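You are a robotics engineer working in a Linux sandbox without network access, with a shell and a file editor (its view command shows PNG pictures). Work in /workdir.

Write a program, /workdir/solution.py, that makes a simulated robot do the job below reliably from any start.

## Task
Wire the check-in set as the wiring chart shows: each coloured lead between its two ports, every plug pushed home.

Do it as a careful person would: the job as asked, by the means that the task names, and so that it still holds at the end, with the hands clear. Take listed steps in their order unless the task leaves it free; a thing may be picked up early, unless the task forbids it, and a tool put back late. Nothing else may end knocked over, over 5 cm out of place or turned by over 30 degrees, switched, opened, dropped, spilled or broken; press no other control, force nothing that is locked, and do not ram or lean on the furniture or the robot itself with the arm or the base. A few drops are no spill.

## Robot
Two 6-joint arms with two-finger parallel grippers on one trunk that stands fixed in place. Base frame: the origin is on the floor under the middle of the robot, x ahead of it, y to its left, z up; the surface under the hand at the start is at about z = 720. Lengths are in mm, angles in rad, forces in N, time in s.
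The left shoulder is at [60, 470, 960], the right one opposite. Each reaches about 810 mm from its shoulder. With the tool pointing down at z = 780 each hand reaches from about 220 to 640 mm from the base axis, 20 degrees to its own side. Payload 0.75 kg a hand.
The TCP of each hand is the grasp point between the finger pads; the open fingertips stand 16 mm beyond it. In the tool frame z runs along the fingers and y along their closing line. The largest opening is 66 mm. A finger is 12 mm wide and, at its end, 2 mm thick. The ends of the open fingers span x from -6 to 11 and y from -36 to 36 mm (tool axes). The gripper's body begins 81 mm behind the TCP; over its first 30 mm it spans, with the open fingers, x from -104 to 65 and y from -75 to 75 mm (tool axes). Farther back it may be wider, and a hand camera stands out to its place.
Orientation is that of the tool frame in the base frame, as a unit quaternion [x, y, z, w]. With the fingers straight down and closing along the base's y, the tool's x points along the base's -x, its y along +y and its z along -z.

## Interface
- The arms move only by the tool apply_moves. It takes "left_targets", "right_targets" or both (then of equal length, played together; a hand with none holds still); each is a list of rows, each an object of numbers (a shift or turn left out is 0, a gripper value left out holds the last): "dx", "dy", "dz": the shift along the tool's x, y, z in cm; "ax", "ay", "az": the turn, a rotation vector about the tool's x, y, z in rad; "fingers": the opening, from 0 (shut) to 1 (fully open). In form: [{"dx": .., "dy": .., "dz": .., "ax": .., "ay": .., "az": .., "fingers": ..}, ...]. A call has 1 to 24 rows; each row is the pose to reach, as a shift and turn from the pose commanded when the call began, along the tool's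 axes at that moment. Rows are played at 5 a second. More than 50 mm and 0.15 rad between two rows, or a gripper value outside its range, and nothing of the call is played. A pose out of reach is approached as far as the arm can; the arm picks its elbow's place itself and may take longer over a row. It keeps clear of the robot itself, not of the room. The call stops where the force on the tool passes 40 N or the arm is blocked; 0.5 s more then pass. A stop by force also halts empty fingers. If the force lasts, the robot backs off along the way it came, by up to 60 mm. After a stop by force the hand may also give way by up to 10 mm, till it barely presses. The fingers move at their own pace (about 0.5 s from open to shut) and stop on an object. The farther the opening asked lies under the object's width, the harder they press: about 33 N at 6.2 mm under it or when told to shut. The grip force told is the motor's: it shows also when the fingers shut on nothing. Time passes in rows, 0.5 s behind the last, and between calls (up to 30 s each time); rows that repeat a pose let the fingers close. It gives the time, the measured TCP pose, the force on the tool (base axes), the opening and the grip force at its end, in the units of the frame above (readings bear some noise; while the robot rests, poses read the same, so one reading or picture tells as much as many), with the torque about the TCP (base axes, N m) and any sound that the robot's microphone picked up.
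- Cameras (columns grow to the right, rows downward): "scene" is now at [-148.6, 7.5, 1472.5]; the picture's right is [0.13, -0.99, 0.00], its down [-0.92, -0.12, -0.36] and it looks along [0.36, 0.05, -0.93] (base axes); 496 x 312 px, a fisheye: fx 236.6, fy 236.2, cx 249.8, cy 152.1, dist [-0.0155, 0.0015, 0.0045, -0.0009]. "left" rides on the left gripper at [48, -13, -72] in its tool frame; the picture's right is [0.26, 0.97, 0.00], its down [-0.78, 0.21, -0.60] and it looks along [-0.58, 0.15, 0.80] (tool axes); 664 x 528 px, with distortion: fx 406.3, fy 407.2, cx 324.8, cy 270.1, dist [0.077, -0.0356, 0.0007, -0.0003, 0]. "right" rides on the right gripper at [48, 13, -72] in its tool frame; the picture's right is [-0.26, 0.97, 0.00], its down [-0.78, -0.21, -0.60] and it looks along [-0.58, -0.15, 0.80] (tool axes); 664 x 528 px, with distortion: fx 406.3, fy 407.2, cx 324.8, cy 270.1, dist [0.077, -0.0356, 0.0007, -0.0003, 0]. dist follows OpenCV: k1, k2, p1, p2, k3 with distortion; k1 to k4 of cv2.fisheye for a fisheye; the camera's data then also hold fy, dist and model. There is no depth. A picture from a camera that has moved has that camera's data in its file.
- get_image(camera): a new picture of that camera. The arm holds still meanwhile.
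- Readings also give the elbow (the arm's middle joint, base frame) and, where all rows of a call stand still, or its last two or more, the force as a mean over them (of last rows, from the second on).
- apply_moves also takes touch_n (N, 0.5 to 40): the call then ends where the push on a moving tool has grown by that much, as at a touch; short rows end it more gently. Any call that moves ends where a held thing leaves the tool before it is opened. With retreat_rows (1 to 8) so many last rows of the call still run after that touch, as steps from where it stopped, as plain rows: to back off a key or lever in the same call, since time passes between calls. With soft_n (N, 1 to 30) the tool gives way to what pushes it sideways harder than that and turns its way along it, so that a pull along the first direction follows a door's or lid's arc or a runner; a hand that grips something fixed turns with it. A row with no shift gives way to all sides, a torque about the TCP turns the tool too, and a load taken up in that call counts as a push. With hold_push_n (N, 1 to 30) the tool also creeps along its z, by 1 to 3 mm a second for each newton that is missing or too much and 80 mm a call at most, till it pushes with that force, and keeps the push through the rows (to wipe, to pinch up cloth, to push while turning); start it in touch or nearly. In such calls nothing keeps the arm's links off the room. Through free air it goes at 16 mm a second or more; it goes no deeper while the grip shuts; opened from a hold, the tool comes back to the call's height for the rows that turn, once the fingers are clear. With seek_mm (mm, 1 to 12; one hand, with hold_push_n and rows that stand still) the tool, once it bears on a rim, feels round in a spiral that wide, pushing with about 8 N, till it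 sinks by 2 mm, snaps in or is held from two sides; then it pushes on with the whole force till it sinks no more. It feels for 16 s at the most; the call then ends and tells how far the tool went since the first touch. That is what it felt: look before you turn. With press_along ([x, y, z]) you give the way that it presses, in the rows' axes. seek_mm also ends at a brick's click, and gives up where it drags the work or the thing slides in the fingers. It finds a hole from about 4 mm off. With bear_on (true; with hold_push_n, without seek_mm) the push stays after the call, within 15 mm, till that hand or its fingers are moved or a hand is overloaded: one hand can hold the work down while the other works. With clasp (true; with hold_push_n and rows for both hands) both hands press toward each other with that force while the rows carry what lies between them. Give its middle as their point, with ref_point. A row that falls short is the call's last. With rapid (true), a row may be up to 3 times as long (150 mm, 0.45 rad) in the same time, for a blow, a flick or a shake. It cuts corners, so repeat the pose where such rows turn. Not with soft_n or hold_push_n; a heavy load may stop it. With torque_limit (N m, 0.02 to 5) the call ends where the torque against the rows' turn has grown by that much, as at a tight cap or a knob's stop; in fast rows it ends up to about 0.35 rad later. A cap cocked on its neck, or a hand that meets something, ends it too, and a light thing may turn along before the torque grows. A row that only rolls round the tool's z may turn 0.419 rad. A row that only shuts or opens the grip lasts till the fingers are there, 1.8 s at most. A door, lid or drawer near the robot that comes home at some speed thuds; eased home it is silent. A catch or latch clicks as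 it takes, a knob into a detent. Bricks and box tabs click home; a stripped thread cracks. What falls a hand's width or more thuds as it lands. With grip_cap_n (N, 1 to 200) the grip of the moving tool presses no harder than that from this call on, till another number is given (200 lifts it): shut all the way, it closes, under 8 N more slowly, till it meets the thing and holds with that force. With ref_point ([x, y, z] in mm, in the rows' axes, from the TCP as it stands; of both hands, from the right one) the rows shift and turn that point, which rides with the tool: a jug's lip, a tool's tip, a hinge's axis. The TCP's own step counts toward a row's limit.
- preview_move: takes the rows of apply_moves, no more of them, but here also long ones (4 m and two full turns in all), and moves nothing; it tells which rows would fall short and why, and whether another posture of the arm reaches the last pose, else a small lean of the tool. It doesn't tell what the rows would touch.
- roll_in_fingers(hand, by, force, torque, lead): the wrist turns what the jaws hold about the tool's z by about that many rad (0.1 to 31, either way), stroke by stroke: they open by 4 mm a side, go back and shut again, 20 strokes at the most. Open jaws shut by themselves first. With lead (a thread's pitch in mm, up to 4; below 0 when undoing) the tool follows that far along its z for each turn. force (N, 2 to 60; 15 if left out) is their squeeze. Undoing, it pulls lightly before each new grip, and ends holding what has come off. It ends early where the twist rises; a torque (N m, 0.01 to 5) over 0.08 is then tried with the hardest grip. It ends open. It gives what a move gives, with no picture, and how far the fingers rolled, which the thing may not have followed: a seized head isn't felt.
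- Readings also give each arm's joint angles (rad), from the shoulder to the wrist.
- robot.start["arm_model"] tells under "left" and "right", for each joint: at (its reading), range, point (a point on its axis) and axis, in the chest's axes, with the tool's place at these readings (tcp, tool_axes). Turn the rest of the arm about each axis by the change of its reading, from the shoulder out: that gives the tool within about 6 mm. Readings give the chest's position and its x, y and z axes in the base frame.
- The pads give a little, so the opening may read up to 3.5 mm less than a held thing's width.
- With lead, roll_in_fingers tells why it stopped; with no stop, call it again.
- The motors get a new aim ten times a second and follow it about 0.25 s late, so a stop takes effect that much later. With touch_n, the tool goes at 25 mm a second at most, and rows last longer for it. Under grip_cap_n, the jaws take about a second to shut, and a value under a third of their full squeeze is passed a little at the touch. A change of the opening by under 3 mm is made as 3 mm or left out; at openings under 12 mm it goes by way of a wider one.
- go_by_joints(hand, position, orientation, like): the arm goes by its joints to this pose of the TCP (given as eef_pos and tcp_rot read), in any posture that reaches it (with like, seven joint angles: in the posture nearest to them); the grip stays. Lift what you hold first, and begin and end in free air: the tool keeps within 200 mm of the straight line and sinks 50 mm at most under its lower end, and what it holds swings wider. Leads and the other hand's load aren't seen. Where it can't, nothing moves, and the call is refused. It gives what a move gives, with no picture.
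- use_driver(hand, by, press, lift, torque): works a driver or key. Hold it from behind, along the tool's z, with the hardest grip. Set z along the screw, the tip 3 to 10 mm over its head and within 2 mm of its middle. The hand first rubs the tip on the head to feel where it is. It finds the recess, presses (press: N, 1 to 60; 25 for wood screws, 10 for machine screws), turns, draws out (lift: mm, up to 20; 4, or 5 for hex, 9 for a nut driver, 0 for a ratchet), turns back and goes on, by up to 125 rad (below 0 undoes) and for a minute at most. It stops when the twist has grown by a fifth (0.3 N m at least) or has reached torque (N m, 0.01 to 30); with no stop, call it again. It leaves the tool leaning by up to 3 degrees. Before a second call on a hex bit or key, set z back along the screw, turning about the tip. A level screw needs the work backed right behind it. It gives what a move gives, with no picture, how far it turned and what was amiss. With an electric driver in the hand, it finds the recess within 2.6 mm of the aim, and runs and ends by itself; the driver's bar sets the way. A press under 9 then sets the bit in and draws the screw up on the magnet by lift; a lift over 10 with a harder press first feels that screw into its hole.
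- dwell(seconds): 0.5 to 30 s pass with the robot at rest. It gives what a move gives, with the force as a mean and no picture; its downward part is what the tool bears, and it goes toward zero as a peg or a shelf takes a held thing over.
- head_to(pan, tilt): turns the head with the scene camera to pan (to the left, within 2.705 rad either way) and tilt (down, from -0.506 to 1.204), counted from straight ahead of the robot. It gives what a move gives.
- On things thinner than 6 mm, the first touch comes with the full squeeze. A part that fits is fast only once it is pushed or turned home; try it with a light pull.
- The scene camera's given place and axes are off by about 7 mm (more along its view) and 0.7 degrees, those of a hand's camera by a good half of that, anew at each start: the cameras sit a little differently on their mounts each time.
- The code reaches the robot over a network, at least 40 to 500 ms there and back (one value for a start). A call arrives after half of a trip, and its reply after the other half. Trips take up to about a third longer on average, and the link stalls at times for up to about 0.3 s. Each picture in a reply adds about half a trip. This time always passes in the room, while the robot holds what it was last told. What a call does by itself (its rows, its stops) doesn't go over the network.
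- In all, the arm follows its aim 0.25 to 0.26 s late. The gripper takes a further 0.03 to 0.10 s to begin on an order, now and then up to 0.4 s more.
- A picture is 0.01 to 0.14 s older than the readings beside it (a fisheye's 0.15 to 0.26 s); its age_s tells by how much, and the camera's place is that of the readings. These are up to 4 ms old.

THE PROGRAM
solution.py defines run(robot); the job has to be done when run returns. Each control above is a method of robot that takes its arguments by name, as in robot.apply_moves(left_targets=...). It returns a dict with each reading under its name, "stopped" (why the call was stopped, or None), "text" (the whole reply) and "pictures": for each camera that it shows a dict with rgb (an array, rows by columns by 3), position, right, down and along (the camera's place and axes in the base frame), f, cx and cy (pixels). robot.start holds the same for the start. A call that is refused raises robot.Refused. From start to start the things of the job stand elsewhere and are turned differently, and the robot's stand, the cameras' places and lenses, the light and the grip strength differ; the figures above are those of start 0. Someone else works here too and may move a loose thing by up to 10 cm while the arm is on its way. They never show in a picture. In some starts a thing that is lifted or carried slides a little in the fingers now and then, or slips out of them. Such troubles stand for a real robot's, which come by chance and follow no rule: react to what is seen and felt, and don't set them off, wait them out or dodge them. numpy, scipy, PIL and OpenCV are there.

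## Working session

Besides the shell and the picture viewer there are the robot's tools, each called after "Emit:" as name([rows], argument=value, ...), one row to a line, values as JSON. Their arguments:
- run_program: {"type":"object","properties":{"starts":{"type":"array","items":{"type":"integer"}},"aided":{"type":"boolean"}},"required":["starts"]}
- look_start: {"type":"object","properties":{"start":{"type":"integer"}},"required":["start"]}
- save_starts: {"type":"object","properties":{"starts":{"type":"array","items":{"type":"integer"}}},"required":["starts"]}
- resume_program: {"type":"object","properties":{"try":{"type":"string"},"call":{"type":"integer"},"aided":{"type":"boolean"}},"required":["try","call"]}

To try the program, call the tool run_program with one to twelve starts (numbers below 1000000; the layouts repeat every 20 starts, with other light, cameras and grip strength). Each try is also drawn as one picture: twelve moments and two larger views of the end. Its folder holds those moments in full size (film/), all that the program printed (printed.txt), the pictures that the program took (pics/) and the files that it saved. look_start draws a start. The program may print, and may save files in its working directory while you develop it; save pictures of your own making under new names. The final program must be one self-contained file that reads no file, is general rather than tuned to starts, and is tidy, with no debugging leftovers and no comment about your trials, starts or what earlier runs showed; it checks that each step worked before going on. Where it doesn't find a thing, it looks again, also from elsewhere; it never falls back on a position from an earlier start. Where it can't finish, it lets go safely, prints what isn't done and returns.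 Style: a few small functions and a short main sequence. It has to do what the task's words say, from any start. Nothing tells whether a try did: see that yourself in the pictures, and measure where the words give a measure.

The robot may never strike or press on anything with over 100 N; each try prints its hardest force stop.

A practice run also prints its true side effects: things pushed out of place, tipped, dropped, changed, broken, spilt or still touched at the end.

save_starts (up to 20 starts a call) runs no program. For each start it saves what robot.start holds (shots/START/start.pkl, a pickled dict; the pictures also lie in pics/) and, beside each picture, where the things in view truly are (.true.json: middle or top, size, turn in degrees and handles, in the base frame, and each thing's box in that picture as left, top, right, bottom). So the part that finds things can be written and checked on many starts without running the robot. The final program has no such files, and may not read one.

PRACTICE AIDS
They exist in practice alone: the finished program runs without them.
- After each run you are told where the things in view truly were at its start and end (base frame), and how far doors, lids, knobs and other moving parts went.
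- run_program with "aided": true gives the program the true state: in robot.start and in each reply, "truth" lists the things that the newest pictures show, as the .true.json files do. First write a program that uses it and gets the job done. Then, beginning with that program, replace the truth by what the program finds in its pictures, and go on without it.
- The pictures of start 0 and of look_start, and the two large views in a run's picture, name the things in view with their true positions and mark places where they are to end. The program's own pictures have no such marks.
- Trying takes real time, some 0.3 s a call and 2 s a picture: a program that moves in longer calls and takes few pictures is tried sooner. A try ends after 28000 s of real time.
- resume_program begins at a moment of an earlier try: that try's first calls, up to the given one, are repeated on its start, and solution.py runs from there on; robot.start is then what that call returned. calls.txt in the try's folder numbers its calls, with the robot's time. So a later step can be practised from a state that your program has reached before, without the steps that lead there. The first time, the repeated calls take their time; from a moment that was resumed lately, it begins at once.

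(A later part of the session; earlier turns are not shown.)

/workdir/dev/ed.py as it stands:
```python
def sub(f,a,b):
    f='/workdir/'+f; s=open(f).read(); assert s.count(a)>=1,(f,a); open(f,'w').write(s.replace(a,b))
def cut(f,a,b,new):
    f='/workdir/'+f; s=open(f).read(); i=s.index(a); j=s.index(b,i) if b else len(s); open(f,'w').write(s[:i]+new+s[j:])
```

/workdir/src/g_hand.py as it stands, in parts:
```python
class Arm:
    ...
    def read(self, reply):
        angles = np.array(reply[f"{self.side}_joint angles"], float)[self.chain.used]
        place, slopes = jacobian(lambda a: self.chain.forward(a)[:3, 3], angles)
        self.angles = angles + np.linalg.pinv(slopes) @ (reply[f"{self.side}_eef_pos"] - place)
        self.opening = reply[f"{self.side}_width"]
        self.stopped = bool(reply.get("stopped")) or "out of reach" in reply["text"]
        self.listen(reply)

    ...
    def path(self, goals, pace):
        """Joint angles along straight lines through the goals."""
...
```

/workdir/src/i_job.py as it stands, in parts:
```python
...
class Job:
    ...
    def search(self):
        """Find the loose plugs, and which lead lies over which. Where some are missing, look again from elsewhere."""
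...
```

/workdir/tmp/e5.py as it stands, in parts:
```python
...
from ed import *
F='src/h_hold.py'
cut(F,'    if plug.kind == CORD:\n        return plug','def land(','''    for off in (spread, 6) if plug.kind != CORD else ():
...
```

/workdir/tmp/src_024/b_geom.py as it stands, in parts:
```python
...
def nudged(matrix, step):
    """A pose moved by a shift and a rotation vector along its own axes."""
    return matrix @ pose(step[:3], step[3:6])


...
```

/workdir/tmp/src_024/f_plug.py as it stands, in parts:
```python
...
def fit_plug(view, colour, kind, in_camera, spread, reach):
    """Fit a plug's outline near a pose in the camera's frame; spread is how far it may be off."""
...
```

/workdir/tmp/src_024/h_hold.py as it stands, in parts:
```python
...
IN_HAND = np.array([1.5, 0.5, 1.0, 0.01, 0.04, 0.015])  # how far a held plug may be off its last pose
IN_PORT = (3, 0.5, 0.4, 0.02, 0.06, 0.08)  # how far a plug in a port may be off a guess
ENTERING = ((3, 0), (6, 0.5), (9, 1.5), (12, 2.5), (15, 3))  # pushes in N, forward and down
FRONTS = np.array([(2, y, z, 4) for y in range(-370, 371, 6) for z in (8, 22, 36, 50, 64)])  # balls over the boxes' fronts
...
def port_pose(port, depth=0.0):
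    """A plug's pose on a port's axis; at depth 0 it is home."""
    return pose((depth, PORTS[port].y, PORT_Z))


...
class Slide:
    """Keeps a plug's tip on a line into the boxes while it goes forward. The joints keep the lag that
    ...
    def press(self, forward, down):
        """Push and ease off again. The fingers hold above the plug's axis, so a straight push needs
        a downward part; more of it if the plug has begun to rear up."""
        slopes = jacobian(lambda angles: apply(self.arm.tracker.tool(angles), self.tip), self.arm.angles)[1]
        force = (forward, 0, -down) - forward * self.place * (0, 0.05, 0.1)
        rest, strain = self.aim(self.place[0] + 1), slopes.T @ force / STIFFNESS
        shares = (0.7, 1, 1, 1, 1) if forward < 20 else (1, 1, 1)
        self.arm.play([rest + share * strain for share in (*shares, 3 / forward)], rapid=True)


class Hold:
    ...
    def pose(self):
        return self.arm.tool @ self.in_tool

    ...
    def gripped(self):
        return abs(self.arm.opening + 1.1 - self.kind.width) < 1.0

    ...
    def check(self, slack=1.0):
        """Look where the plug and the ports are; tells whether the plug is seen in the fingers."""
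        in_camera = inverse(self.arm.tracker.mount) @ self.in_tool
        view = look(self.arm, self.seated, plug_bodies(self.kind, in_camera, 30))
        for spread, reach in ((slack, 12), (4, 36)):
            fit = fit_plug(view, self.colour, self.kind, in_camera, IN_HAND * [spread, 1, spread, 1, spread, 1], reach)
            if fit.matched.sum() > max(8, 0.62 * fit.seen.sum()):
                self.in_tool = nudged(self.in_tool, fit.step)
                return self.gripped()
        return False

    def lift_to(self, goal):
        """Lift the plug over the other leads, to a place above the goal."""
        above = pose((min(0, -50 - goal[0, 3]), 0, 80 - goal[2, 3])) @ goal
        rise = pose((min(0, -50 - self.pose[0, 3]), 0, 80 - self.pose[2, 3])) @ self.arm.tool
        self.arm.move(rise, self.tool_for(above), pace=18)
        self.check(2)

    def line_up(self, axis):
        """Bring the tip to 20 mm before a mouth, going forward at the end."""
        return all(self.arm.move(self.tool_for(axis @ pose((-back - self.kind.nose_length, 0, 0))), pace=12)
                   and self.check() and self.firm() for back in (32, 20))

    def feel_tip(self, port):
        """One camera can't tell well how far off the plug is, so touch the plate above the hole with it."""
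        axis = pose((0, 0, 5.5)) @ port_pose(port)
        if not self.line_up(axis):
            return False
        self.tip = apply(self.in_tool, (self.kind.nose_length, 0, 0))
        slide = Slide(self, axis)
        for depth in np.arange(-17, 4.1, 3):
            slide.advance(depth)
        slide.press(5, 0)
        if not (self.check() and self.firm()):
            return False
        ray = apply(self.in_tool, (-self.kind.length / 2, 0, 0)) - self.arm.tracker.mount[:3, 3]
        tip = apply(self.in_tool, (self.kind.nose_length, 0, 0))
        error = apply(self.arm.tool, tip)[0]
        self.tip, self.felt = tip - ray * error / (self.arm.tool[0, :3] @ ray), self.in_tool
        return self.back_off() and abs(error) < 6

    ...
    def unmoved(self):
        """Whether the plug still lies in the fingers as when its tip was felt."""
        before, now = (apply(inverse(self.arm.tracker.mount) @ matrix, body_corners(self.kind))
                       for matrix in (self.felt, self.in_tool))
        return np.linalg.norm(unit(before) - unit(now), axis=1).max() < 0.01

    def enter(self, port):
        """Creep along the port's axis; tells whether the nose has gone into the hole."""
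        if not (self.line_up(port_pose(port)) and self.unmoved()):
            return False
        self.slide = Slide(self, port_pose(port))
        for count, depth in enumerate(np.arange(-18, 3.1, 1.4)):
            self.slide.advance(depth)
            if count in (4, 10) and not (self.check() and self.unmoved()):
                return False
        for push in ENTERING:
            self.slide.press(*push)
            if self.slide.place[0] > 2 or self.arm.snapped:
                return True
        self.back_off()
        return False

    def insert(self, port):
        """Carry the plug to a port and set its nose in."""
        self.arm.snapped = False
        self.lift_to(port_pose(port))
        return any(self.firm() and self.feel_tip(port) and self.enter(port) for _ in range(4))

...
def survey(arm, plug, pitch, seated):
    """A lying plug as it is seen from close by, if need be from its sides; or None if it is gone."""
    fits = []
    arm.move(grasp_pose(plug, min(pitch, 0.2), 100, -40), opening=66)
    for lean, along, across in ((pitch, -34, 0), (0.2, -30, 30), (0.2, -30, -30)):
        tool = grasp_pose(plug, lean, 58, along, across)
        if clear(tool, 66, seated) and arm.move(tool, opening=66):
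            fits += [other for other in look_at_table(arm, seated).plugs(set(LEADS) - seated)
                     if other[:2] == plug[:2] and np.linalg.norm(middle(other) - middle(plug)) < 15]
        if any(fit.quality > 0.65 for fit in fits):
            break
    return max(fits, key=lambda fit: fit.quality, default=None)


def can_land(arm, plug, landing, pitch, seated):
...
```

```bash
cd /workdir; awk -F'[][]' '$2>=43 && $2<=160' runs/024_start40/log.txt | grep -vE 'creep -' | cut -c1-170 | head -70
```

```text
[43] OVER {('orange', 'green'): 2, ('red', 'blue'): 1}
[43] SEARCH from 11 [('oC', [-35, 141, -5], 1.0), ('rDC', [-119, -218, -22], 1.0), ('rDC', [-37, -111, -22], 0.98), ('bLAN', [-57, -155, 1], 0.98), ('bLAN', [-64, -22, 5]
[43] LAND Landing(along=0, across=0, height=0, opening=28.9) 5.0
[43] PICK [43] r20 rDC [-119, -218, -22]
[49]   refit (51, 54) [-0.5  0.2  0.2 -0.1 -0.   0. ] tips [-16.9  -0.8  17.9]
[51]   refit (45, 54) [-0.5  0.1  0.3  0.3  0.   0.2] tips [-16.    0.7   0.8]
[54]   nose [-117.2  -30.2  -14.3   -0.7    0.2  -21.2] in [ 11.8  -0.1 -13.2  -0.    0.5   0.3] (37, 37) 1 m 42 True True w 11.8 
[54] PICKED True 11.8 (37, 37)
[56]   nose [-41.9   0.5  37.5   0.5  -0.5  -0.4] in [ 11.5  -0.1 -13.   -0.   -0.1   0.3] (37, 38) 1 m 24 True True w 11.8 
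[58]   nose [-32.5   1.5   7.1   0.1  -0.1   0.2] in [ 11.7  -0.1 -13.   -0.   -0.1   0.2] (37, 38) 1 m 29 True True w 11.8 
[60]   nose [-19.9   0.5   5.2   0.    0.4   0.3] in [ 11.6  -0.1 -13.    0.1   0.    0.2] (36, 38) 1 m 21 True True w 11.8 
[67]    creep 1.0 [-0.7  0.2 -0.5] [0.4 0.8]
[68]    creep 4.0 [-0.1  0.5 -3.4] [0.3 0.9]
[69]    press 5 0 [ 0.2  0.6 -3.6] [-0.2  0.8 -0.4] 11.8
[70]   nose [-0.2  0.5  1.8 -0.3  0.6 -0.3] in [ 11.5  -0.1 -13.1   0.   -0.2   0.3] (37, 38) 1 m 18 True True w 11.8 
[72] FELT POWER True [ 0.2 -0.  -0.2]
[74]   nose [-32.8   0.5  -1.5   0.2   4.2   0.1] in [ 11.5  -0.1 -13.8   0.1   3.7   0.2] (35, 37) 1 m 34 True True w 11.8 
[76]   nose [-21.7   0.2  -1.5  -0.    0.8   0.1] in [ 11.5  -0.1 -13.9   0.1   4.1   0.2] (36, 37) 1 m 26 True True w 11.8 
[76] ENTER POWER False
[78]   nose [-30.   -0.7   7.2   0.3  -0.1  -0.2] in [ 11.6  -0.1 -13.9   0.2   4.3   0.2] (37, 37) 1 m 27 True True w 11.8 
[80]   nose [-19.8   0.5   6.5  -0.1  -0.5   0. ] in [ 11.5  -0.1 -13.9   0.2   3.9   0.3] (35, 37) 1 m 17 True True w 11.8 
[87]    creep 1.0 [-1.2 -0.2 -1.9] [0.1 0.9]
[88]    creep 4.0 [-0.3  0.1 -3.4] [0.2 1.5]
[89]    press 5 0 [-0.2  0.1 -3.4] [-0.2  0.8 -0.2] 11.8
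[90]   nose [-0.1 -0.1  1.7 -0.2  1.  -0.2] in [ 11.5  -0.1 -14.1   0.2   4.1   0.3] (35, 37) 1 m 19 True True w 11.8 
[92] FELT POWER True [ 0.1 -0.  -0.1]
[94]   nose [-32.1  -0.4  -0.6   0.2   3.1   0.2] in [ 11.5  -0.1 -14.6   0.3   7.2   0.3] (34, 35) 1 m 32 True True w 11.8 
[96]   nose [-18.6   0.5  -0.1  -0.   -0.1  -0.2] in [ 11.6  -0.2 -14.8   0.3   7.3   0.3] (32, 35) 1 m 20 True True w 11.8 
[96] ENTER POWER False
[98]   nose [-33.4  -0.    5.5  -0.    0.2   0.3] in [ 11.5  -0.1 -14.7   0.3   7.5   0.3] (34, 35) 1 m 26 True True w 11.8 
[100]   nose [-20.5   0.5   4.2  -0.    0.2   0.3] in [ 11.4  -0.1 -14.7   0.3   7.7   0.3] (35, 35) 1 m 19 True True w 11.8 
[107]    creep 1.0 [-1.2  0.8 -1.2] [-0.4 -0.3]
[108]    creep 4.0 [-0.6  0.9 -3.3] [-0.7  0.1]
[109]    press 5 0 [-0.3  0.8 -3.5] [-0.3  0.8 -0.2] 11.8
[110]   nose [-0.4  0.8  1.9 -0.1  1.1 -0.2] in [ 11.2  -0.1 -14.8   0.4   8.    0.3] (32, 35) 1 m 20 True True w 11.8 
[112] FELT POWER True [ 0.4 -0.1 -0.3]
[114]   nose [-32.2   0.8  -0.9   0.1   3.6  -0.5] in [ 11.   -0.2 -15.4   0.4  11.6   0. ] (31, 31) 1 m 33 True True w 11.8 
[116]   nose [-19.1   0.6   0.2   0.1   0.1  -0.2] in [ 11.   -0.2 -15.5   0.3  12.    0. ] (30, 31) 1 m 25 True True w 11.8 
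[116] ENTER POWER False
[118]   nose [-32.9   0.    5.4  -0.1  -0.1   0.1] in [ 11.   -0.2 -15.5   0.2  12.1  -0. ] (31, 31) 1 m 29 True True w 11.8 
[120]   nose [-19.7  -0.2   5.6  -0.   -0.4   0.2] in [ 11.1  -0.2 -15.6   0.3  11.7   0. ] (31, 31) 1 m 20 True True w 11.8 
[127]    creep 1.0 [-0.8 -0.1 -1.9] [-0.2 -0.2]
[128]    creep 4.0 [ 0.6  0.2 -4.2] [-0.2  0.4]
[129]    press 5 0 [ 2.3 -0.1 -2.8] [-0.2  0.5 -0.1] 11.8
[130]   nose [ 1.2 -0.1  0.6  0.   6.1  0.2] in [  9.9  -0.1 -16.6   0.5  17.3   0.3] (28, 30) 1 m 23 True True w 11.8 
[132] FELT POWER True [-1.2  0.2  0.8]
[134]   nose [-31.   -0.4   1.1  -0.1   1.   -0.4] in [ 10.2  -0.2 -16.9   0.5  18.5   0.2] (28, 29) 1 m 30 True True w 11.8 
[136]   nose [-19.3  -2.5  -1.2   0.1   0.4  -0.1] in [ 10.   -0.1 -16.8   0.6  18.9   0.2] (27, 28) 1 m 23 True True w 11.8 
[142]   nose [-9.1 -0.4 -0.5  0.3 -0.5 -0.7] in [  9.9   0.  -16.7   0.8  18.7   0.5] (29, 29) 1 m 23 True True w 11.8 
[149]   nose [-2.6  1.2 -0.7  0.2 -0.1 -0.1] in [  9.9   0.  -16.6   0.9  18.7   0.5] (28, 29) 1 m 24 True True w 11.8 
[152]    creep 0.2 [-0.7 -0.1 -0. ] [-0.6  0.1]
[153]    creep 1.6 [ 0.  -0.1 -0.1] [-0.5  0.1]
[154]    creep 3.0 [1.1 0.1 0.1] [-0.5  0.2]
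[155]    press 3 0 [ 1.7 -0.  -0. ] [ 0.   0.4 -0.6] 11.8
[156]    press 6 0.5 [ 4.8 -0.   0.1] [ 0.4  0.  -0.7] 11.8
[156] ENTER POWER True
[157]    REPLY heard: snap
[157]    press 12 3 [ 6.9 -0.   0.1] [ 0.1  0.1 -0.5] 11.8
[158]    REPLY stopped in row 4 (right hand): the force on the tool passed its limit at 40 N (the readings are from after the stop); the commanded pose is now the measure
[158]    press 16 3 [ 8.5 -0.2  1. ] [ 0.3 -0.2 -0.7] 11.8
```

```bash
cd /workdir; cat > dev/t31.py <<'E'
import sys,re,glob,numpy as np,collections
np.set_printoptions(suppress=True,precision=1,linewidth=200)
num=r'-?\d+\.?\d*'
F=collections.defaultdict(list); E=collections.defaultdict(list)
for run in sys.argv[1:]:
    lines=open(f'runs/{run}/log.txt').read().split('\n'); cr=[]; pr=[]; side='?'; felt=None; ins=[]
    for l in lines:
        m=re.search(r'PICK \[\d+\] (\w)(\d+)',l)
        if m: side=m[1]
        if 'creep' in l: cr.append([float(x) for x in re.findall(num,l)][1:5])
        if 'press' in l and 'REPLY' not in l: pr.append([float(x) for x in re.findall(num,l)][1:6])
        if ' nose ' in l: ins.append([float(x) for x in re.findall(num,l)][7:13])
        m=re.search(r'FELT (.*) (True|False)',l)
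        if m:
            if pr and m[2]=='True': felt=(m[1],side,pr[-1][2:],len(ins))
            cr=[];pr=[]
        m=re.search(r'ENTER (.*) (True|False)',l)
        if m:
            if felt and len(ins)>felt[3]: F[felt[:2]].append(felt[2]+[ins[felt[3]][4]-ins[felt[3]-2][4]])
            if pr:
                pre=[c for c in cr if c[1]<-1][-1:] or cr[:1]
                E[m[1],side].append(pre[0][2:4]+pr[0][3:5]+pr[-1][3:5]+[pr[-1][0],m[2]=='True'])
            cr=[];pr=[]
        if 'DONE' in l: cr=[];pr=[]
for k in sorted(F):
    a=np.array(F[k]); print('feel',k,len(a),'mean',a.mean(0),'sd',a.std(0),'turn>1.5:',(abs(a[:,3])>1.5).sum(),'z<-2.2',(a[:,2]<-2.2).sum())
for k in sorted(E):
    a=np.array(E[k],float); print('enter',k,len(a),'pre',a[:,:2].mean(0),a[:,:2].std(0),'first',a[:,2:4].mean(0),a[:,2:4].std(0),'last',a[:,4:6].mean(0),'F',a[:,6].mean().round(1),'fails',(a[:,7]==0).sum())
E
python3 dev/t31.py $(ls runs | grep -E '^(024|01[67])')
```

```text
feel ('DC IN', 'r') 37 mean [-1.1  1.7 -1.7  0.1] sd [0.6 0.7 0.8 1.2] turn>1.5: 6 z<-2.2 7
feel ('DOOR LOCKS', 'r') 36 mean [ 0.   1.  -1.8  0.1] sd [0.5 0.5 0.9 0.7] turn>1.5: 2 z<-2.2 9
feel ('KEY WRITER', 'l') 44 mean [ 0.2 -1.6 -0.9  0.1] sd [0.4 0.5 0.5 0.2] turn>1.5: 0 z<-2.2 0
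feel ('LAN 2', 'r') 34 mean [-0.5  1.8 -1.1 -0.1] sd [0.5 0.5 0.7 0.7] turn>1.5: 1 z<-2.2 1
feel ('POWER', 'r') 39 mean [-0.5  0.1 -2.8  1.1] sd [0.7 0.5 0.7 2.2] turn>1.5: 14 z<-2.2 31
feel ('PRINTER', 'l') 36 mean [ 0.6 -1.1 -1.4 -0.5] sd [0.7 0.6 0.5 0.7] turn>1.5: 1 z<-2.2 4
feel ('USB 1', 'l') 37 mean [-0.5 -2.  -1.3  0.1] sd [0.4 0.6 1.1 0.2] turn>1.5: 0 z<-2.2 5
feel ('USB 1', 'r') 2 mean [-0.5  2.  -2.9  2.3] sd [0.2 0.2 0.8 1.9] turn>1.5: 1 z<-2.2 1
feel ('USB 2', 'l') 4 mean [-0.9 -2.5 -0.8  0.2] sd [0.2 0.5 0.8 0.2] turn>1.5: 0 z<-2.2 0
feel ('USB 2', 'r') 33 mean [-0.7  2.3 -1.3 -0.1] sd [0.3 0.7 0.9 0.7] turn>1.5: 1 z<-2.2 6
enter ('DC IN', 'r') 33 pre [0. 0.] [0.5 0.8] first [-0.1 -0.5] [0.2 0.5] last [-0.1 -0.6] F 5.3 fails 0
enter ('DOOR LOCKS', 'r') 35 pre [0.1 0. ] [0.6 0.4] first [-0.2 -0. ] [0.3 0.4] last [-0.2 -0.1] F 3.3 fails 0
enter ('KEY WRITER', 'l') 43 pre [-0.1 -0.1] [0.5 0.3] first [-0.9 -0.2] [0.3 0.2] last [-0.3 -0.3] F 12.6 fails 8
enter ('LAN 2', 'r') 33 pre [0. 0.] [0.5 0.5] first [-0.2 -0.3] [0.3 0.3] last [-0.2 -0.3] F 3.1 fails 0
enter ('POWER', 'r') 33 pre [0.2 0. ] [0.6 0.5] first [ 0.  -0.4] [0.3 0.5] last [-0.  -0.4] F 5.0 fails 0
enter ('PRINTER', 'l') 34 pre [-0.1 -0.1] [0.4 0.3] first [-0.7 -0.3] [0.3 0.2] last [-0.4 -0.3] F 8.3 fails 0
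enter ('USB 1', 'l') 36 pre [-0.  0.] [0.4 0.4] first [-0.4 -0.5] [0.6 0.3] last [ 0.1 -0.5] F 7.2 fails 1
enter ('USB 1', 'r') 1 pre [0.5 0.6] [0. 0.] first [ 0.8 -0.1] [0. 0.] last [ 0.1 -0.3] F 6.0 fails 0
enter ('USB 2', 'l') 4 pre [-0.4 -0. ] [0.3 0.5] first [-0.4 -0.6] [0.3 0.2] last [ 0.2 -0.8] F 6.8 fails 0
enter ('USB 2', 'r') 31 pre [0.2 0.1] [0.6 0.5] first [ 0.5 -0.5] [0.5 0.3] last [ 0.2 -0.6] F 6.9 fails 0
```

```bash
cd /workdir; grep -hE 'REPLY' runs/0{14,15,16,17,24}_*/log.txt | sed -E 's/\[[0-9]+\] +REPLY //; s/[0-9]+(\.[0-9]+)?/N/g' | cut -c1-140 | sort | uniq -c | sort -rn | head -20; echo; grep -E ' nose .* w [0-9]\.' runs/0{14,15,16,17,24}_*/log.txt | cut -c1-200 | head -20; grep -E 'thud|left the tool|leaves' runs/0*/log.txt | cut -c1-200 | head
```

```text
    315 heard: snap
    155 stopped in row N (right hand): the force on the tool passed its limit at N N (the readings are from after the stop); the commanded pose is n
     34 stopped in row N (left hand): the force on the tool passed its limit at N N (the readings are from after the stop); the commanded pose is no
      5 stopped in row N (right hand): the arm was blocked; the commanded pose is now the measured one
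      3 right hand out of reach, approached as far as the arm can: row N (row N: the arm can't take that pose from this posture; short by N mm and N
      3 heard: snap | stopped in row N (right hand): the force on the tool passed its limit at N N (the readings are from after the stop); the comma
      3 heard: pop
      2 stopped in row N (left hand): the held thing left the tool; the commanded pose is now the measured one
      2 left hand out of reach, approached as far as the arm can: row N (row N: the arm would meet the other arm; short by N mm and N rad)
      2 left hand out of reach, approached as far as the arm can: row N (row N: joint N at its end (N is at the shoulder); short by N mm and N rad)
      1 stopped in row N (left hand): the arm was blocked; the commanded pose is now the measured one
      1 right hand out of reach, approached as far as the arm can: row N (row N: joint N at its end (N is at the shoulder); short by N mm and N rad)
      1 heard: thud
      1 heard: snap | stopped in row N (right hand): the arm was blocked; the commanded pose is now the measured one
      1 heard: snap | stopped in row N (left hand): the force on the tool passed its limit at N N (the readings are from after the stop); the comman
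      1 heard: snap | stopped in row N (left hand): the arm was blocked; the commanded pose is now the measured one
      1 heard: pop, pop

runs/017_start21/log.txt:[145]   nose [-154.   -53.6   40.    -0.3   -0.5   20.3] in [ 15.3   0.5 -14.3  -0.   -0.1   0.2] (0, 32) 2 m 0 False False w 0.0 
runs/024_start50/log.txt:[57]   nose [-46.2 -45.3  39.   -0.2   0.2 -14.3] in [ 11.    0.5 -14.8  -0.    0.6   0. ] (0, 38) 2 m 72 False False w 0.0 
runs/017_start21/log.txt:[144]    REPLY stopped in row 6 (left hand): the held thing left the tool; the commanded pose is now the measured one
runs/017_start23/log.txt:[946]    REPLY heard: thud
runs/024_start50/log.txt:[56]    REPLY stopped in row 6 (left hand): the held thing left the tool; the commanded pose is now the measured one
```

```bash
cd /workdir; cat > tmp/e.py <<'E'
import sys; sys.path.insert(0,'dev')
from ed import *
cut('src/h_hold.py','''        for spread, reach in ((slack, 12), (4, 36)):''','''    def lift_to''','''        fits = []
        for spread, reach in ((slack, 12), (4, 36)):
            fits.append(fit_plug(view, self.colour, self.kind, in_camera, IN_HAND * [spread, 1, spread, 1, spread, 1], reach))
            if fits[-1].matched.sum() > 0.62 * fits[-1].seen.sum():
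                break
        fit = fits[-1] if fits[-1].matched.sum() > fits[0].matched.sum() + 4 else fits[0]
        if fit.matched.sum() <= max(8, 0.45 * fit.seen.sum()):
            return False
        self.in_tool = nudged(self.in_tool, fit.step)
        return self.gripped()

''')
sub('src/h_hold.py','axis = pose((0, 0, 5.5)) @ port_pose(port)','axis = pose((0, 0, 4.5 + self.kind.nose_height / 2)) @ port_pose(port)')
sub('src/h_hold.py','''        """Creep along the port's axis; tells whether the nose has gone into the hole."""
        if not (self.line_up(port_pose(port)) and self.unmoved()):
            return False
        self.slide = Slide(self, port_pose(port))
''','''        """Creep along the port's axis; tells whether the nose has gone into the hole."""
        axis = pose((0, SKID[self.arm.side], 0)) @ port_pose(port)
        if not (self.line_up(axis) and self.unmoved()):
            return False
        self.slide = Slide(self, axis)
''')
sub('src/h_hold.py','''ENTERING = (''','''SKID = {"left": 0.45, "right": -0.2}  # mm to aim aside, as a soft arm skids away from its shoulder at a touch
ENTERING = (''')
sub('src/h_hold.py','force = (forward, 0, -down) - forward * self.place * (0, 0.05, 0.1)','force = (forward, 0, -down) - forward * self.place * (0, 0.1, 0.1)')
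E
python3 tmp/e.py; python3 dev/build.py dev/log.py
```

```text
1555 lines
```

Emit:
run_program(starts=[43,49,51,44])

```text
start 43: the program ran to its end; ended at 961 s after 690 calls; force stops 2, the hardest at 40 N; side effects: none; picture: runs/026_start43/film.png
truly, at the start (base frame, mm): green lead middle [378.0, 176.0, 723.0]; green plug middle [494.0, 232.0, 725.0], turned -95.0 degrees; green plug middle [482.0, 100.0, 725.0], turned -95.0 degrees; orange lead middle [343.0, -150.0, 723.0]; orange plug middle [415.0, -51.0, 725.0], turned -70.0 degrees; orange plug middle [476.0, -167.0, 725.0], turned -72.0 degrees; blue lead middle [314.0, -181.0, 724.0]; blue plug middle [448.0, -105.0, 727.0], turned -81.0 degrees; blue plug middle [401.0, -275.0, 727.0], turned -100.0 degrees; red lead middle [347.0, -343.0, 723.0]; red plug middle [471.0, -304.0, 726.0], turned -103.0 degrees; red plug middle [441.0, -433.0, 726.0], turned -103.0 degrees; wiring chart middle [767.0, -201.0, 853.0], turned -92.0 degrees; short rail middle [375.0, 347.0, 728.0], turned 0.0 degrees; short rail middle [375.0, 393.0, 728.0], turned 0.0 degrees
truly, at the end (base frame, mm): green lead middle [413.0, 90.0, 740.0]; green plug middle [516.0, 188.0, 761.0], turned -90.0 degrees; orange lead middle [410.0, 1.0, 738.0]; blue lead middle [409.0, -220.0, 740.0]; blue plug middle [519.0, -290.0, 761.0], turned -90.0 degrees; red lead middle [414.0, -297.0, 743.0]; red plug middle [516.0, -404.0, 761.0], turned -91.0 degrees; short rail middle [375.0, 393.0, 728.0], turned 0.0 degrees; short rail middle [375.0, 347.0, 728.0], turned 0.0 degrees; long rail middle [430.0, 439.0, 728.0], turned 0.0 degrees; long rail middle [430.0, 485.0, 728.0], turned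 0.0 degrees; side wall middle [475.0, 538.0, 754.0], turned 0.0 degrees; side wall middle [475.0, 582.0, 754.0], turned 0.0 degrees; wall stand middle [475.0, 560.0, 728.0], turned -90.0 degrees; red goal wall middle [364.0, 705.0, 750.0], turned -90.0 degrees; corner post middle [304.0, 710.0, 762.0], turned -90.0 degrees
[44] l35 gA [-34, 199, -5] f0.9 in@6 ok@13/1.2,-0.8 x-0.2 USB 1
[122] l35 gC [-22, 332, 30] f0.2 in@9 ok@13/1.0,-0.8 x-0.1 PRINTER
[199] r30 oC [-101, 53, 20] put
[235] r30 oA [-37, -66, -13] f1.0 in@6 ok@13/1.1,-0.5 x0.0 USB 2
[312] r30 rDC [-45, -207, -13] f1.9 in@6 ok@15/1.6,-1.0 x-0.2 DC IN
[391] r20 rDC [-75, -338, -38] f1.5 in@6 ok@13s/1.9,-1.2 x-0.2 POWER
[465] l30 oC [-75, 178, 25] f0.2 in@12 ok@15/0.4,-0.7 x-0.4 KEY WRITER
[539] r25 bLAN [-120, -181, -37] f0.6 in@3 ok@13s/1.1,-0.7 x-0.1 DOOR LOCKS
[607] r30 bLAN [-64, 59, 26] L(0,0,16,0)r5 f1.0 in@3 ok@13/1.3,-0.6 x0.2 LAN 2
review x-0.2 x-0.1 x-0.2 x0.3 x-0.6 x-0.2 x-0.5 x-0.1
All leads are plugged in.
calls 690 t 961.0 cpu 68 MB 415

start 49: the program ran to its end; ended at 847 s after 685 calls; force stops 1, the hardest at 40 N; side effects: none; picture: runs/026_start49/film.png
truly, at the start (base frame, mm): green lead middle [273.0, 243.0, 724.0]; green plug middle [396.0, 284.0, 725.0], turned -102.0 degrees; green plug middle [364.0, 148.0, 726.0], turned -106.0 degrees; orange lead middle [325.0, 135.0, 723.0]; orange plug middle [448.0, 175.0, 725.0], turned -103.0 degrees; orange plug middle [418.0, 47.0, 725.0], turned -103.0 degrees; blue lead middle [307.0, -73.0, 724.0]; blue plug middle [438.0, -76.0, 727.0], turned -122.0 degrees; blue plug middle [369.0, -188.0, 727.0], turned -122.0 degrees; red lead middle [316.0, -186.0, 723.0]; red plug middle [435.0, -136.0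, 726.0], turned -98.0 degrees; red plug middle [417.0, -267.0, 726.0], turned -98.0 degrees; short rail middle [325.0, 397.0, 728.0], turned 0.0 degrees; short rail middle [325.0, 443.0, 728.0], turned 0.0 degrees; wiring chart middle [740.0, -36.0, 853.0], turned -89.0 degrees
truly, at the end (base frame, mm): green lead middle [362.0, 138.0, 743.0]; green plug middle [466.0, 237.0, 761.0], turned -89.0 degrees; orange lead middle [358.0, 61.0, 740.0]; blue lead middle [359.0, -166.0, 739.0]; red lead middle [365.0, -247.0, 739.0]; red plug middle [466.0, -142.0, 761.0], turned -90.0 degrees; red plug middle [466.0, -354.0, 761.0], turned -91.0 degrees; short rail middle [325.0, 397.0, 728.0], turned 0.0 degrees; short rail middle [325.0, 443.0, 728.0], turned 0.0 degrees; long rail middle [380.0, 489.0, 728.0], turned 0.0 degrees; long rail middle [380.0, 535.0, 728.0], turned 0.0 degrees; side wall middle [425.0, 588.0, 754.0], turned 0.0 degrees; side wall middle [425.0, 632.0, 754.0], turned 0.0 degrees; wall stand middle [425.0, 610.0, 728.0], turned -90.0 degrees; red goal wall middle [314.0, 755.0, 750.0], turned -90.0 degrees
[52] l30 oA [-48, 94, -13] f1.2 in@6 ok@18/1.0,-1.0 x-0.0 USB 2
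[132] l30 gA [-101, 193, -9] f-0.2 in@6 ok@15/1.2,-0.5 x0.2 USB 1
[226] l30 oC [-15, 226, 6] f-0.6 in@12 ok@13/0.7,-0.3 x1.5 KEY WRITER
[307] l30 gC [-74, 330, 45] f-0.9 in@6 ok@12/0.8,-0.4 x-0.2 PRINTER
[383] r16 rDC [-49, -218, -8] f0.4 in@6 ok@13s/1.8,-1.0 x-0.3 POWER
[455] r20 rDC [-32, -83, 24] f1.5 in@6 ok@18/1.7,-1.7 x-0.1 DC IN
[530] r30 bLAN [-33, -31, -31] f1.2 in@3 ok@18/1.9,-0.9 x0.1 LAN 2
[602] r30 bLAN [-118, -163, -30] f-0.3 in@3 ok@13/0.9,-0.4 x-0.8 DOOR LOCKS
review x-0.9 x-0.6 x-0.5+ x-0.2 x-0.1 x-1.0+ x-0.2 x-0.4
All leads are plugged in.
calls 685 t 846.8 cpu 62 MB 416

start 51: the program ran to its end; ended at 811 s after 699 calls; force stops 3, the hardest at 40 N; side effects: none; picture: runs/026_start51/film.png
truly, at the start (base frame, mm): green lead middle [307.0, 53.0, 723.0]; green plug middle [411.0, 128.0, 725.0], turned -85.0 degrees; green plug middle [422.0, -3.0, 725.0], turned -85.0 degrees; orange lead middle [269.0, -34.0, 724.0]; orange plug middle [354.0, 63.0, 725.0], turned -72.0 degrees; orange plug middle [394.0, -63.0, 725.0], turned -72.0 degrees; blue lead middle [335.0, -204.0, 723.0]; blue plug middle [455.0, -153.0, 727.0], turned -97.0 degrees; blue plug middle [440.0, -285.0, 727.0], turned -96.0 degrees; red lead middle [274.0, -324.0, 724.0]; red plug middle [403.0, -343.0, 726.0], turned -68.0 degrees; short rail middle [325.0, 347.0, 728.0], turned 0.0 degrees
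truly, at the end (base frame, mm): green lead middle [363.0, 89.0, 740.0]; green plug middle [466.0, 188.0, 761.0], turned -89.0 degrees; orange lead middle [358.0, 11.0, 740.0]; blue lead middle [359.0, -216.0, 739.0]; blue plug middle [469.0, -146.0, 761.0], turned -91.0 degrees; blue plug middle [469.0, -290.0, 761.0], turned -90.0 degrees; red lead middle [364.0, -297.0, 743.0]; red plug middle [466.0, -192.0, 761.0], turned -90.0 degrees; red plug middle [466.0, -404.0, 761.0], turned -90.0 degrees; short rail middle [325.0, 393.0, 728.0], turned 0.0 degrees; short rail middle [325.0, 347.0, 728.0], turned 0.0 degrees; long rail middle [380.0, 439.0, 728.0], turned 0.0 degrees; long rail middle [380.0, 485.0, 728.0], turned 0.0 degrees; side wall middle [425.0, 538.0, 754.0], turned 0.0 degrees; side wall middle [425.0, 582.0, 754.0], turned 0.0 degrees; wall stand middle [425.0, 560.0, 728.0], turned -90.0 degrees
[49] r30 bLAN [-14, -54, -7] f0.3 in@3 ok@13/1.1,-0.6 x-0.0 LAN 2
[126] r20 bLAN [-29, -186, -7] f0.3 in@3 ok@13s/1.1,-1.0 x-0.3 DOOR LOCKS
[219] l30 gA [-44, 98, 5] f0.2 in@6 ok@18/1.4,-1.1 x-0.6 USB 1
[313] l30 gC [-55, 229, 4] f-1.5 in@12 ok@12/0.6,-0.1 x-0.3 PRINTER
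[396] r30 oA [-72, 41, 18] f0.6 in@6 ok@13/0.9,-0.6 x-0.0 USB 2
[474] l30 oC [-109, 170, 16] f-0.1 in@15 ok@18/0.8,-0.1 x-0.2 KEY WRITER
[551] r16 rDC [-112, -113, 31] f1.3 in@3 ok@12s/1.4,-1.0 x-0.1 DC IN
[618] r16 rDC [-60, -242, -5] f0.3 in@6 ok@13s/1.3,-1.1 x-0.1 POWER
review x0.2 x-0.3 x-0.4 x-0.3 x-0.5 x-1.2 x-0.1 x-0.5
All leads are plugged in.
calls 699 t 811.1 cpu 65 MB 415

start 44: the program ran to its end; ended at 920 s after 800 calls; force stops 2, the hardest at 40 N; side effects: none; picture: runs/026_start44/film.png
truly, at the start (base frame, mm): green lead middle [254.0, 209.0, 723.0]; green plug middle [366.0, 273.0, 725.0], turned -91.0 degrees; green plug middle [363.0, 141.0, 725.0], turned -91.0 degrees; orange lead middle [260.0, -13.0, 724.0]; orange plug middle [379.0, 35.0, 725.0], turned -99.0 degrees; orange plug middle [359.0, -96.0, 725.0], turned -99.0 degrees; blue lead middle [320.0, -81.0, 723.0]; blue plug middle [451.0, -72.0, 727.0], turned -116.0 degrees; blue plug middle [392.0, -191.0, 727.0], turned -116.0 degrees; red lead middle [327.0, -302.0, 723.0]; red plug middle [444.0, -246.0, 726.0], turned -95.0 degrees; red plug middle [432.0, -378.0, 726.0], turned -95.0 degrees; short rail middle [325.0, 397.0, 728.0], turned 0.0 degrees; wiring chart middle [708.0, -104.0, 853.0], turned -92.0 degrees; short rail middle [325.0, 443.0, 728.0], turned 0.0 degrees
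truly, at the end (base frame, mm): green lead middle [363.0, 139.0, 742.0]; green plug middle [466.0, 42.0, 761.0], turned -90.0 degrees; orange lead middle [357.0, 59.0, 739.0]; orange plug middle [464.0, -4.0, 760.0], turned -89.0 degrees; blue lead middle [359.0, -165.0, 739.0]; blue plug middle [469.0, -240.0, 761.0], turned -90.0 degrees; red lead middle [364.0, -249.0, 743.0]; red plug middle [466.0, -142.0, 761.0], turned -90.0 degrees; red plug middle [466.0, -354.0, 761.0], turned -90.0 degrees; short rail middle [325.0, 397.0, 728.0], turned 0.0 degrees; short rail middle [325.0, 443.0, 728.0], turned 0.0 degrees; long rail middle [380.0, 489.0, 728.0], turned 0.0 degrees; long rail middle [380.0, 535.0, 728.0], turned 0.0 degrees; side wall middle [425.0, 588.0, 754.0], turned 0.0 degrees; side wall middle [425.0, 632.0, 754.0], turned 0.0 degrees; wall stand middle [425.0, 610.0, 728.0], turned -90.0 degrees
[43] r30 rDC [-22, -197, -5] f1.6 NOIN@0 f1.5 in@6 ok@13/1.4,-1.1 x0.4 DC IN
[148] r16 rDC [-33, -331, -30] f1.5 in@3 ok@12s/1.1,-0.9 x0.3 POWER
[224] r30 oA [-107, -48, -9] f1.0 in@9 ok@18/-0.9,-0.6 x-1.2 USB 2
[319] l30 oC [-87, 82, -22] f-0.6 in@9 ok@15/0.8,-0.2 x-0.7 KEY WRITER
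[396] l25 gC [-100, 324, -1] nofeel put
[464] r30 bLAN [-19, -27, -26] f1.1 in@3 ok@15/0.9,-0.7 x0.1 LAN 2
[553] r30 bLAN [-77, -142, -7] f1.0 in@3 ok@13s/1.1,-0.9 x-0.2 DOOR LOCKS
[640] l30 gA [-102, 190, -3] L(39,0,0,0)r5 f0.2 in@6 ok@18/1.2,-0.5 x-0.5 USB 1
[716] l30 gC [-47, 290, 21] f-0.9 in@9 ok@12/0.9,-0.5 x-0.7 PRINTER
review x-0.7 x0.7 x-0.6 x-1.9 x-0.0 x-0.1 x-0.4 x-0.2
All leads are plugged in.
calls 800 t 919.7 cpu 75 MB 415
```

```bash
cd /workdir; awk -F'[][]' '$2>=280 && $2<=310' runs/026_start44/log.txt | cut -c1-150 | grep -v creep; echo; awk -F'[][]' '$2>=396 && $2<=445' runs/026_start44/log.txt | grep -v creep| cut -c1-150; echo; grep -B9 -A1 'PUSHED' runs/024_start41/log.txt | grep -E 'press|snap|MEAS|stopped' | cut -c1-110 | sed -n 9,70p
```

```text
[280]    press 9 1.5 [ 2.8  0.4 -0.6] [-0.1 -0.2  0.1] 15.9
[280] ENTER USB 2 True
[281]    press 12 3 [ 3.9  0.6 -0.8] [-0.1 -0.2  0.5] 15.9
[282]    press 13 4.5 [ 4.   0.6 -0.8] [ 0.  -0.2  0.2] 15.9
[283]    press 15 4 [ 4.   0.7 -0.9] [-0.  -0.2  0.3] 15.9
[284]    REPLY heard: snap
[284]    press 18 6 [ 7.2  0.4 -0.7] [ 0.1 -0.3  0.4] 15.9
[285]    press 16 3 [ 7.1  0.4 -0.6] [ 0.  -0.1  0.1] 15.9
[288] PUSHED True
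[290] MEASURE USB 2 [-1.2 -0.  -0.1 -0.1 -1.3 -0.3] 0.86
[290] DONE [224] r30 oA [-107, -48, -9] f1.0 in@9 ok@18/-0.9,-0.6 x-1.2 USB 2

[396] LAND Landing(along=0, across=0, height=0, opening=30.0) 5.0
[396] PICK [396] l25 gC [-100, 324, -1]
[405]   refit (25, 55) [ 0.  0.  0. -0. -0.  0.] tips [-16.8   0.7  18.1]
[407]   refit (35, 54) [ 0.1 -0.2 -0.4  0.2 -0.3 -0.1] tips [-14.5  -1.    0.3]
[410]   nose [-98.8  33.3 -14.4   0.4  -0.2  -1.7] in [ 12.7   0.2 -14.6   0.1  -0.3  -0.4] (26, 39) 1 m 0 True True w 12.7 
[410] PICKED True 12.7 (26, 39)
[412]   nose [-42.6   3.   39.3   0.1  -2.   -0.3] in [ 13.3   0.1 -14.7   0.1  -2.4  -1.1] (29, 40) 1 m 13 True True w 12.7 
[414]   nose [-32.6  -0.    6.4  -0.2  -2.1   0.2] in [ 13.2   0.1 -14.7   0.1  -4.3  -0.8] (32, 42) 1 m 33 True True w 12.7 
[416]   nose [-19.9   0.2   5.6  -0.4  -0.9  -0.6] in [ 13.4   0.1 -14.8  -0.   -5.2  -1. ] (33, 42) 1 m 30 True True w 12.7 
[425]    press 5 0 [ 1.3 -1.2 -0.7] [0.3 0.6 0.2] 12.7
[426]   nose [ 1.5 -1.8  5.3  0.4 -0.8 -0.6] in [ 13.3  -0.3 -14.5   0.   -6.5  -1.8] (29, 42) 1 m 25 True False w 12.7 
[426] FELT PRINTER False [ 0.   0.4 -0.4]
[428]   nose [-43.7  -0.8  38.    0.1   0.6   0.5] in [ 13.3  -0.1 -14.4  -0.   -6.4  -1.5] (29, 42) 1 m 12 True True w 12.7 
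[430]   nose [-39.8  -1.  -20.2   0.    0.7   0.1] in [ 13.7   0.2 -14.7  -0.   -5.9  -1. ] (33, 42) 1 m 35 True False w 12.7 
[433] PUT [-45.  288.5   0. ]
[433] DONE [396] l25 gC [-100, 324, -1] nofeel put

[104]    press 40 11 [10.3  0.1 -1. ] [ 0.1  0.5 -0.1] 14.7
[113] MEASURE DOOR LOCKS [-2.5  0.2  0.1  0.3  1.3 -0.3] 0.92
[119]    REPLY heard: snap
[119]    press 12 3 [12.8  0.  -0.3] [-0.4 -0.3 -0.4] 14.7
[120]    press 16 3 [13.2 -0.4 -0.6] [-0.5  0.  -0.5] 14.7
[125] MEASURE DOOR LOCKS [-0.4  0.2  0.1 -0.2  0.2 -0.2] 0.88
[193]    press 3 0 [ 3.2 -0.2 -0.2] [-0.1 -0.2  0.2] 14.7
[194]    press 12 3 [ 8.1 -0.1 -0.4] [ 0.3 -0.3 -0.2] 14.7
[195]    press 13 4.5 [11.1  0.  -0.7] [-0.  -0.3 -0.1] 14.7
[196]    REPLY heard: snap
[196]    press 15 4 [13.6  0.  -0.3] [ 0.1 -0.2  0.1] 14.7
[197]    press 16 3 [13.7 -0.  -0.3] [-0.1 -0.2 -0.1] 14.7
[202] MEASURE LAN 2 [-0.2  0.2 -0.  -0.   0.9 -0.4] 1.0
[288]    press 6 0.5 [ 1.1 -0.6 -0.3] [0.  0.1 0.3] 12.9
[289]    press 9 1.5 [ 1.8 -0.6 -0.5] [-0.2  0.3  0.7] 12.9
[290]    press 12 2.5 [ 2.5 -0.3 -0.5] [0.1 0.2 0.6] 12.9
[291]    press 12 3 [ 2.6 -0.4 -0.6] [0.  0.3 0.7] 12.9
[292]    press 13 4.5 [ 4.9 -0.4 -0.7] [0.1 0.2 0.3] 12.9
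[293]    REPLY heard: snap
[293]    press 15 4 [ 6.7 -0.3 -0.5] [-0.1  0.3  0.4] 12.9
[294]    press 16 3 [ 6.8 -0.2 -0.6] [-0.1  0.3  0.4] 12.9
[299] MEASURE PRINTER [-0.2  0.  -0.   0.3  1.1  0.6] 0.8
[388]    press 3 0 [ 1.1  0.8 -0.1] [ 0.1 -0.1  0.2] 15.9
[389]    press 6 0.5 [ 2.4  0.1 -0.3] [ 0.2 -0.1  0.2] 15.9
[390]    press 12 3 [ 4.2  0.1 -0.5] [ 0.1 -0.2  0.3] 15.9
[391]    press 13 4.5 [ 4.4  0.3 -0.6] [-0.  -0.4  0.6] 15.9
[392]    press 15 4 [ 4.6  0.2 -0.7] [-0.   0.  -0.1] 15.9
[393]    REPLY heard: snap
[393]    press 18 6 [ 8.2  0.2 -0.6] [ 0.1 -0.2  0. ] 15.9
[394]    press 16 3 [ 8.3  0.1 -0.6] [ 0.1 -0.1 -0. ] 15.9
[399] MEASURE USB 1 [-1.2  0.2 -0.   0.2 -1.1  0.1] 0.95
[473]    press 6 0.5 [ 2.   0.3 -0.6] [ 0.4  0.1 -0.4] 15.9
[474]    press 9 1.5 [ 2.6  0.1 -0.7] [ 0.3  0.1 -0.1] 15.9
[475]    press 12 3 [ 5.   0.  -0.8] [ 0.1  0.1 -0.1] 15.9
[476]    press 13 4.5 [ 5.  -0.  -0.8] [ 0.1  0.1 -0.3] 15.9
[477]    press 15 4 [ 5.2 -0.  -0.8] [-0.   0.1 -0.2] 15.9
[478]    REPLY heard: snap
[478]    press 18 6 [ 8.4  0.2 -0.9] [ 0.4 -0.3 -0.2] 15.9
[479]    press 16 3 [ 8.5  0.1 -0.8] [-0.1  0.2 -0.2] 15.9
[484] MEASURE USB 2 [-1.4  0.3  0.1  0.1  1.  -0.1] 0.96
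[551]    press 3 0 [-0.1 -1.5 -0.5] [ 0.5  0.2 -0.2] 12.9
[552]    press 6 0.5 [ 0.1 -1.5 -0.5] [ 0.4  0.1 -0. ] 12.9
[553]    press 9 1.5 [ 0.2 -1.4 -0.6] [ 0.4  0.1 -0. ] 12.9
[554]    press 12 2.5 [ 0.8 -1.1 -0.7] [ 0.4 -0.1 -0.2] 12.9
[555]    press 15 3 [ 3.7 -0.3 -0.5] [ 0.2 -0.2 -0.3] 12.9
[556]    REPLY heard: snap
[556]    press 12 3 [ 5.8 -0.3 -0.3] [ 0.1 -0.1 -0.2] 12.9
[557]    press 16 3 [ 6.4 -0.3 -0.4] [ 0.3  0.1 -0.1] 12.9
[562] MEASURE KEY WRITER [-0.2  0.2 -0.  -0.1  0.1  0.2] 0.98
[623]    press 3 0 [0.9 0.2 0.1] [-0.1  0.3  0. ] 11.7
[624]    press 6 0.5 [ 2.4  0.2 -0. ] [ 0.   0.1 -0.1] 11.7
[625]    REPLY heard: snap
[625]    press 12 3 [7.3 0.3 0.1] [-0.  -0.2 -0.2] 11.7
[626]    REPLY stopped in row 4 (right hand): the force on the tool passed its limit at 40 N (the readings are
[626]    press 16 3 [7.3 0.4 0. ] [-0.3  0.  -0.2] 11.7
[631] MEASURE DC IN [-0.9 -0.  -0.   0.1 -0.8  0.2] 0.98
[690]    press 3 0 [0.8 0.8 0.3] [-0.1  0.3 -0.4] 11.7
[691]    press 6 0.5 [2.6 0.4 0.4] [-0.2  0.2 -0.3] 11.7
[692]    REPLY heard: snap
[692]    press 12 3 [6.8 0.5 0.4] [-0.2 -0.  -0.1] 11.7
[693]    REPLY stopped in row 4 (right hand): the force on the tool passed its limit at 40 N (the readings are
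[693]    press 16 3 [7.6 0.7 0.5] [-0.4  0.4 -0.4] 11.7
```

```bash
cd /workdir; cat runs/0{16,17,24,26}_*/printed.txt | grep -oE ' x-?[0-9.]+\+*| xNONE\+*' | tr -d ' x' | awk '{v=$1+0; b=int(v*2+(v<0?-0.5:0.5))/2; if($1~/NONE/) b="none"; c[b]++} END{for(k in c) print k,c[k]}' | sort -n; grep -E ' x-(1\.[5-9]|[2-9])' runs/0{16,17,24,26}_*/printed.txt | cut -c1-170
```

```text
-4.5 1
-4 1
-3.5 4
-3 1
-2.5 4
-2 2
-1.5 6
-1 44
-0.5 214
0 281
none 25
0.5 50
1 7
1.5 1
runs/016_start15/printed.txt:[718] r35 bLAN [-54, -170, -1] f0.7 in@3 ok@13s/0.9,-1.0 x-2.6 retake NO@40ssssss/-1.0,0.2 x-2.4 DOOR LOCKS
runs/016_start4/printed.txt:review x-0.4 x-0.1 x-0.3 x0.1 x0.0 x-0.3 x-1.6 x-0.6
runs/016_start5/printed.txt:[121] r30 oA [-76, -86, -38] L(39,0,0,0)r5 f1.0 in@6 NO@15/-1.3,-3.0 x-3.1 retake ok@15/-0.7,-1.0 x-1.1 USB 2
runs/016_start7/printed.txt:review x0.1 x0.1 x-0.1 x0.5 x-4.2 retake NO@33ssssss/6.5,2.7 x0.3 xNONE x0.0 x0.0
runs/016_start8/printed.txt:review x-0.8 x-2.3 x-0.5 x-1.2 x-0.4 x-1.1 x-1.0 x0.1
runs/017_start17/printed.txt:review x-0.5 x-0.0 x-0.2 x-3.7 retake NO@33ss/4.8,1.4 x-3.3 retake NO@27ss/4.1,1.4 x-4.7 retake NO@27s/2.9,-1.3 x0.1 x-0.5 x1.0 x-0.7
runs/017_start18/printed.txt:[427] l35 oC [-19, 28, -12] L(-42,0,0,14)r5 f0.6 in@9 ok@13/1.0,-0.3 x-1.8 KEY WRITER
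runs/017_start23/printed.txt:- missing1 x-3.4 retake NO@18ss/0.2,-0.2 x0.0 LAN 2
runs/017_start32/printed.txt:review x-3.3 retake NO@22sssss/7.7,0.9 x0.1 x-0.8 x0.1 x-0.6 x-0.6 x-0.1 x-0.3 x-0.1
runs/024_start41/printed.txt:[43] r25 bLAN [-61, -56, -1] f0.6 in@3 NO@40ssssssss/-1.7,-1.0 x-2.5++ retake ok@12/1.2,-0.6 x-0.4 DOOR LOCKS
runs/024_start41/printed.txt:review x-0.8 x-0.4 x-1.0 x-0.2 x-1.6 x-1.7 x-1.0 x-0.8
runs/026_start44/printed.txt:review x-0.7 x0.7 x-0.6 x-1.9 x-0.0 x-0.1 x-0.4 x-0.2
```

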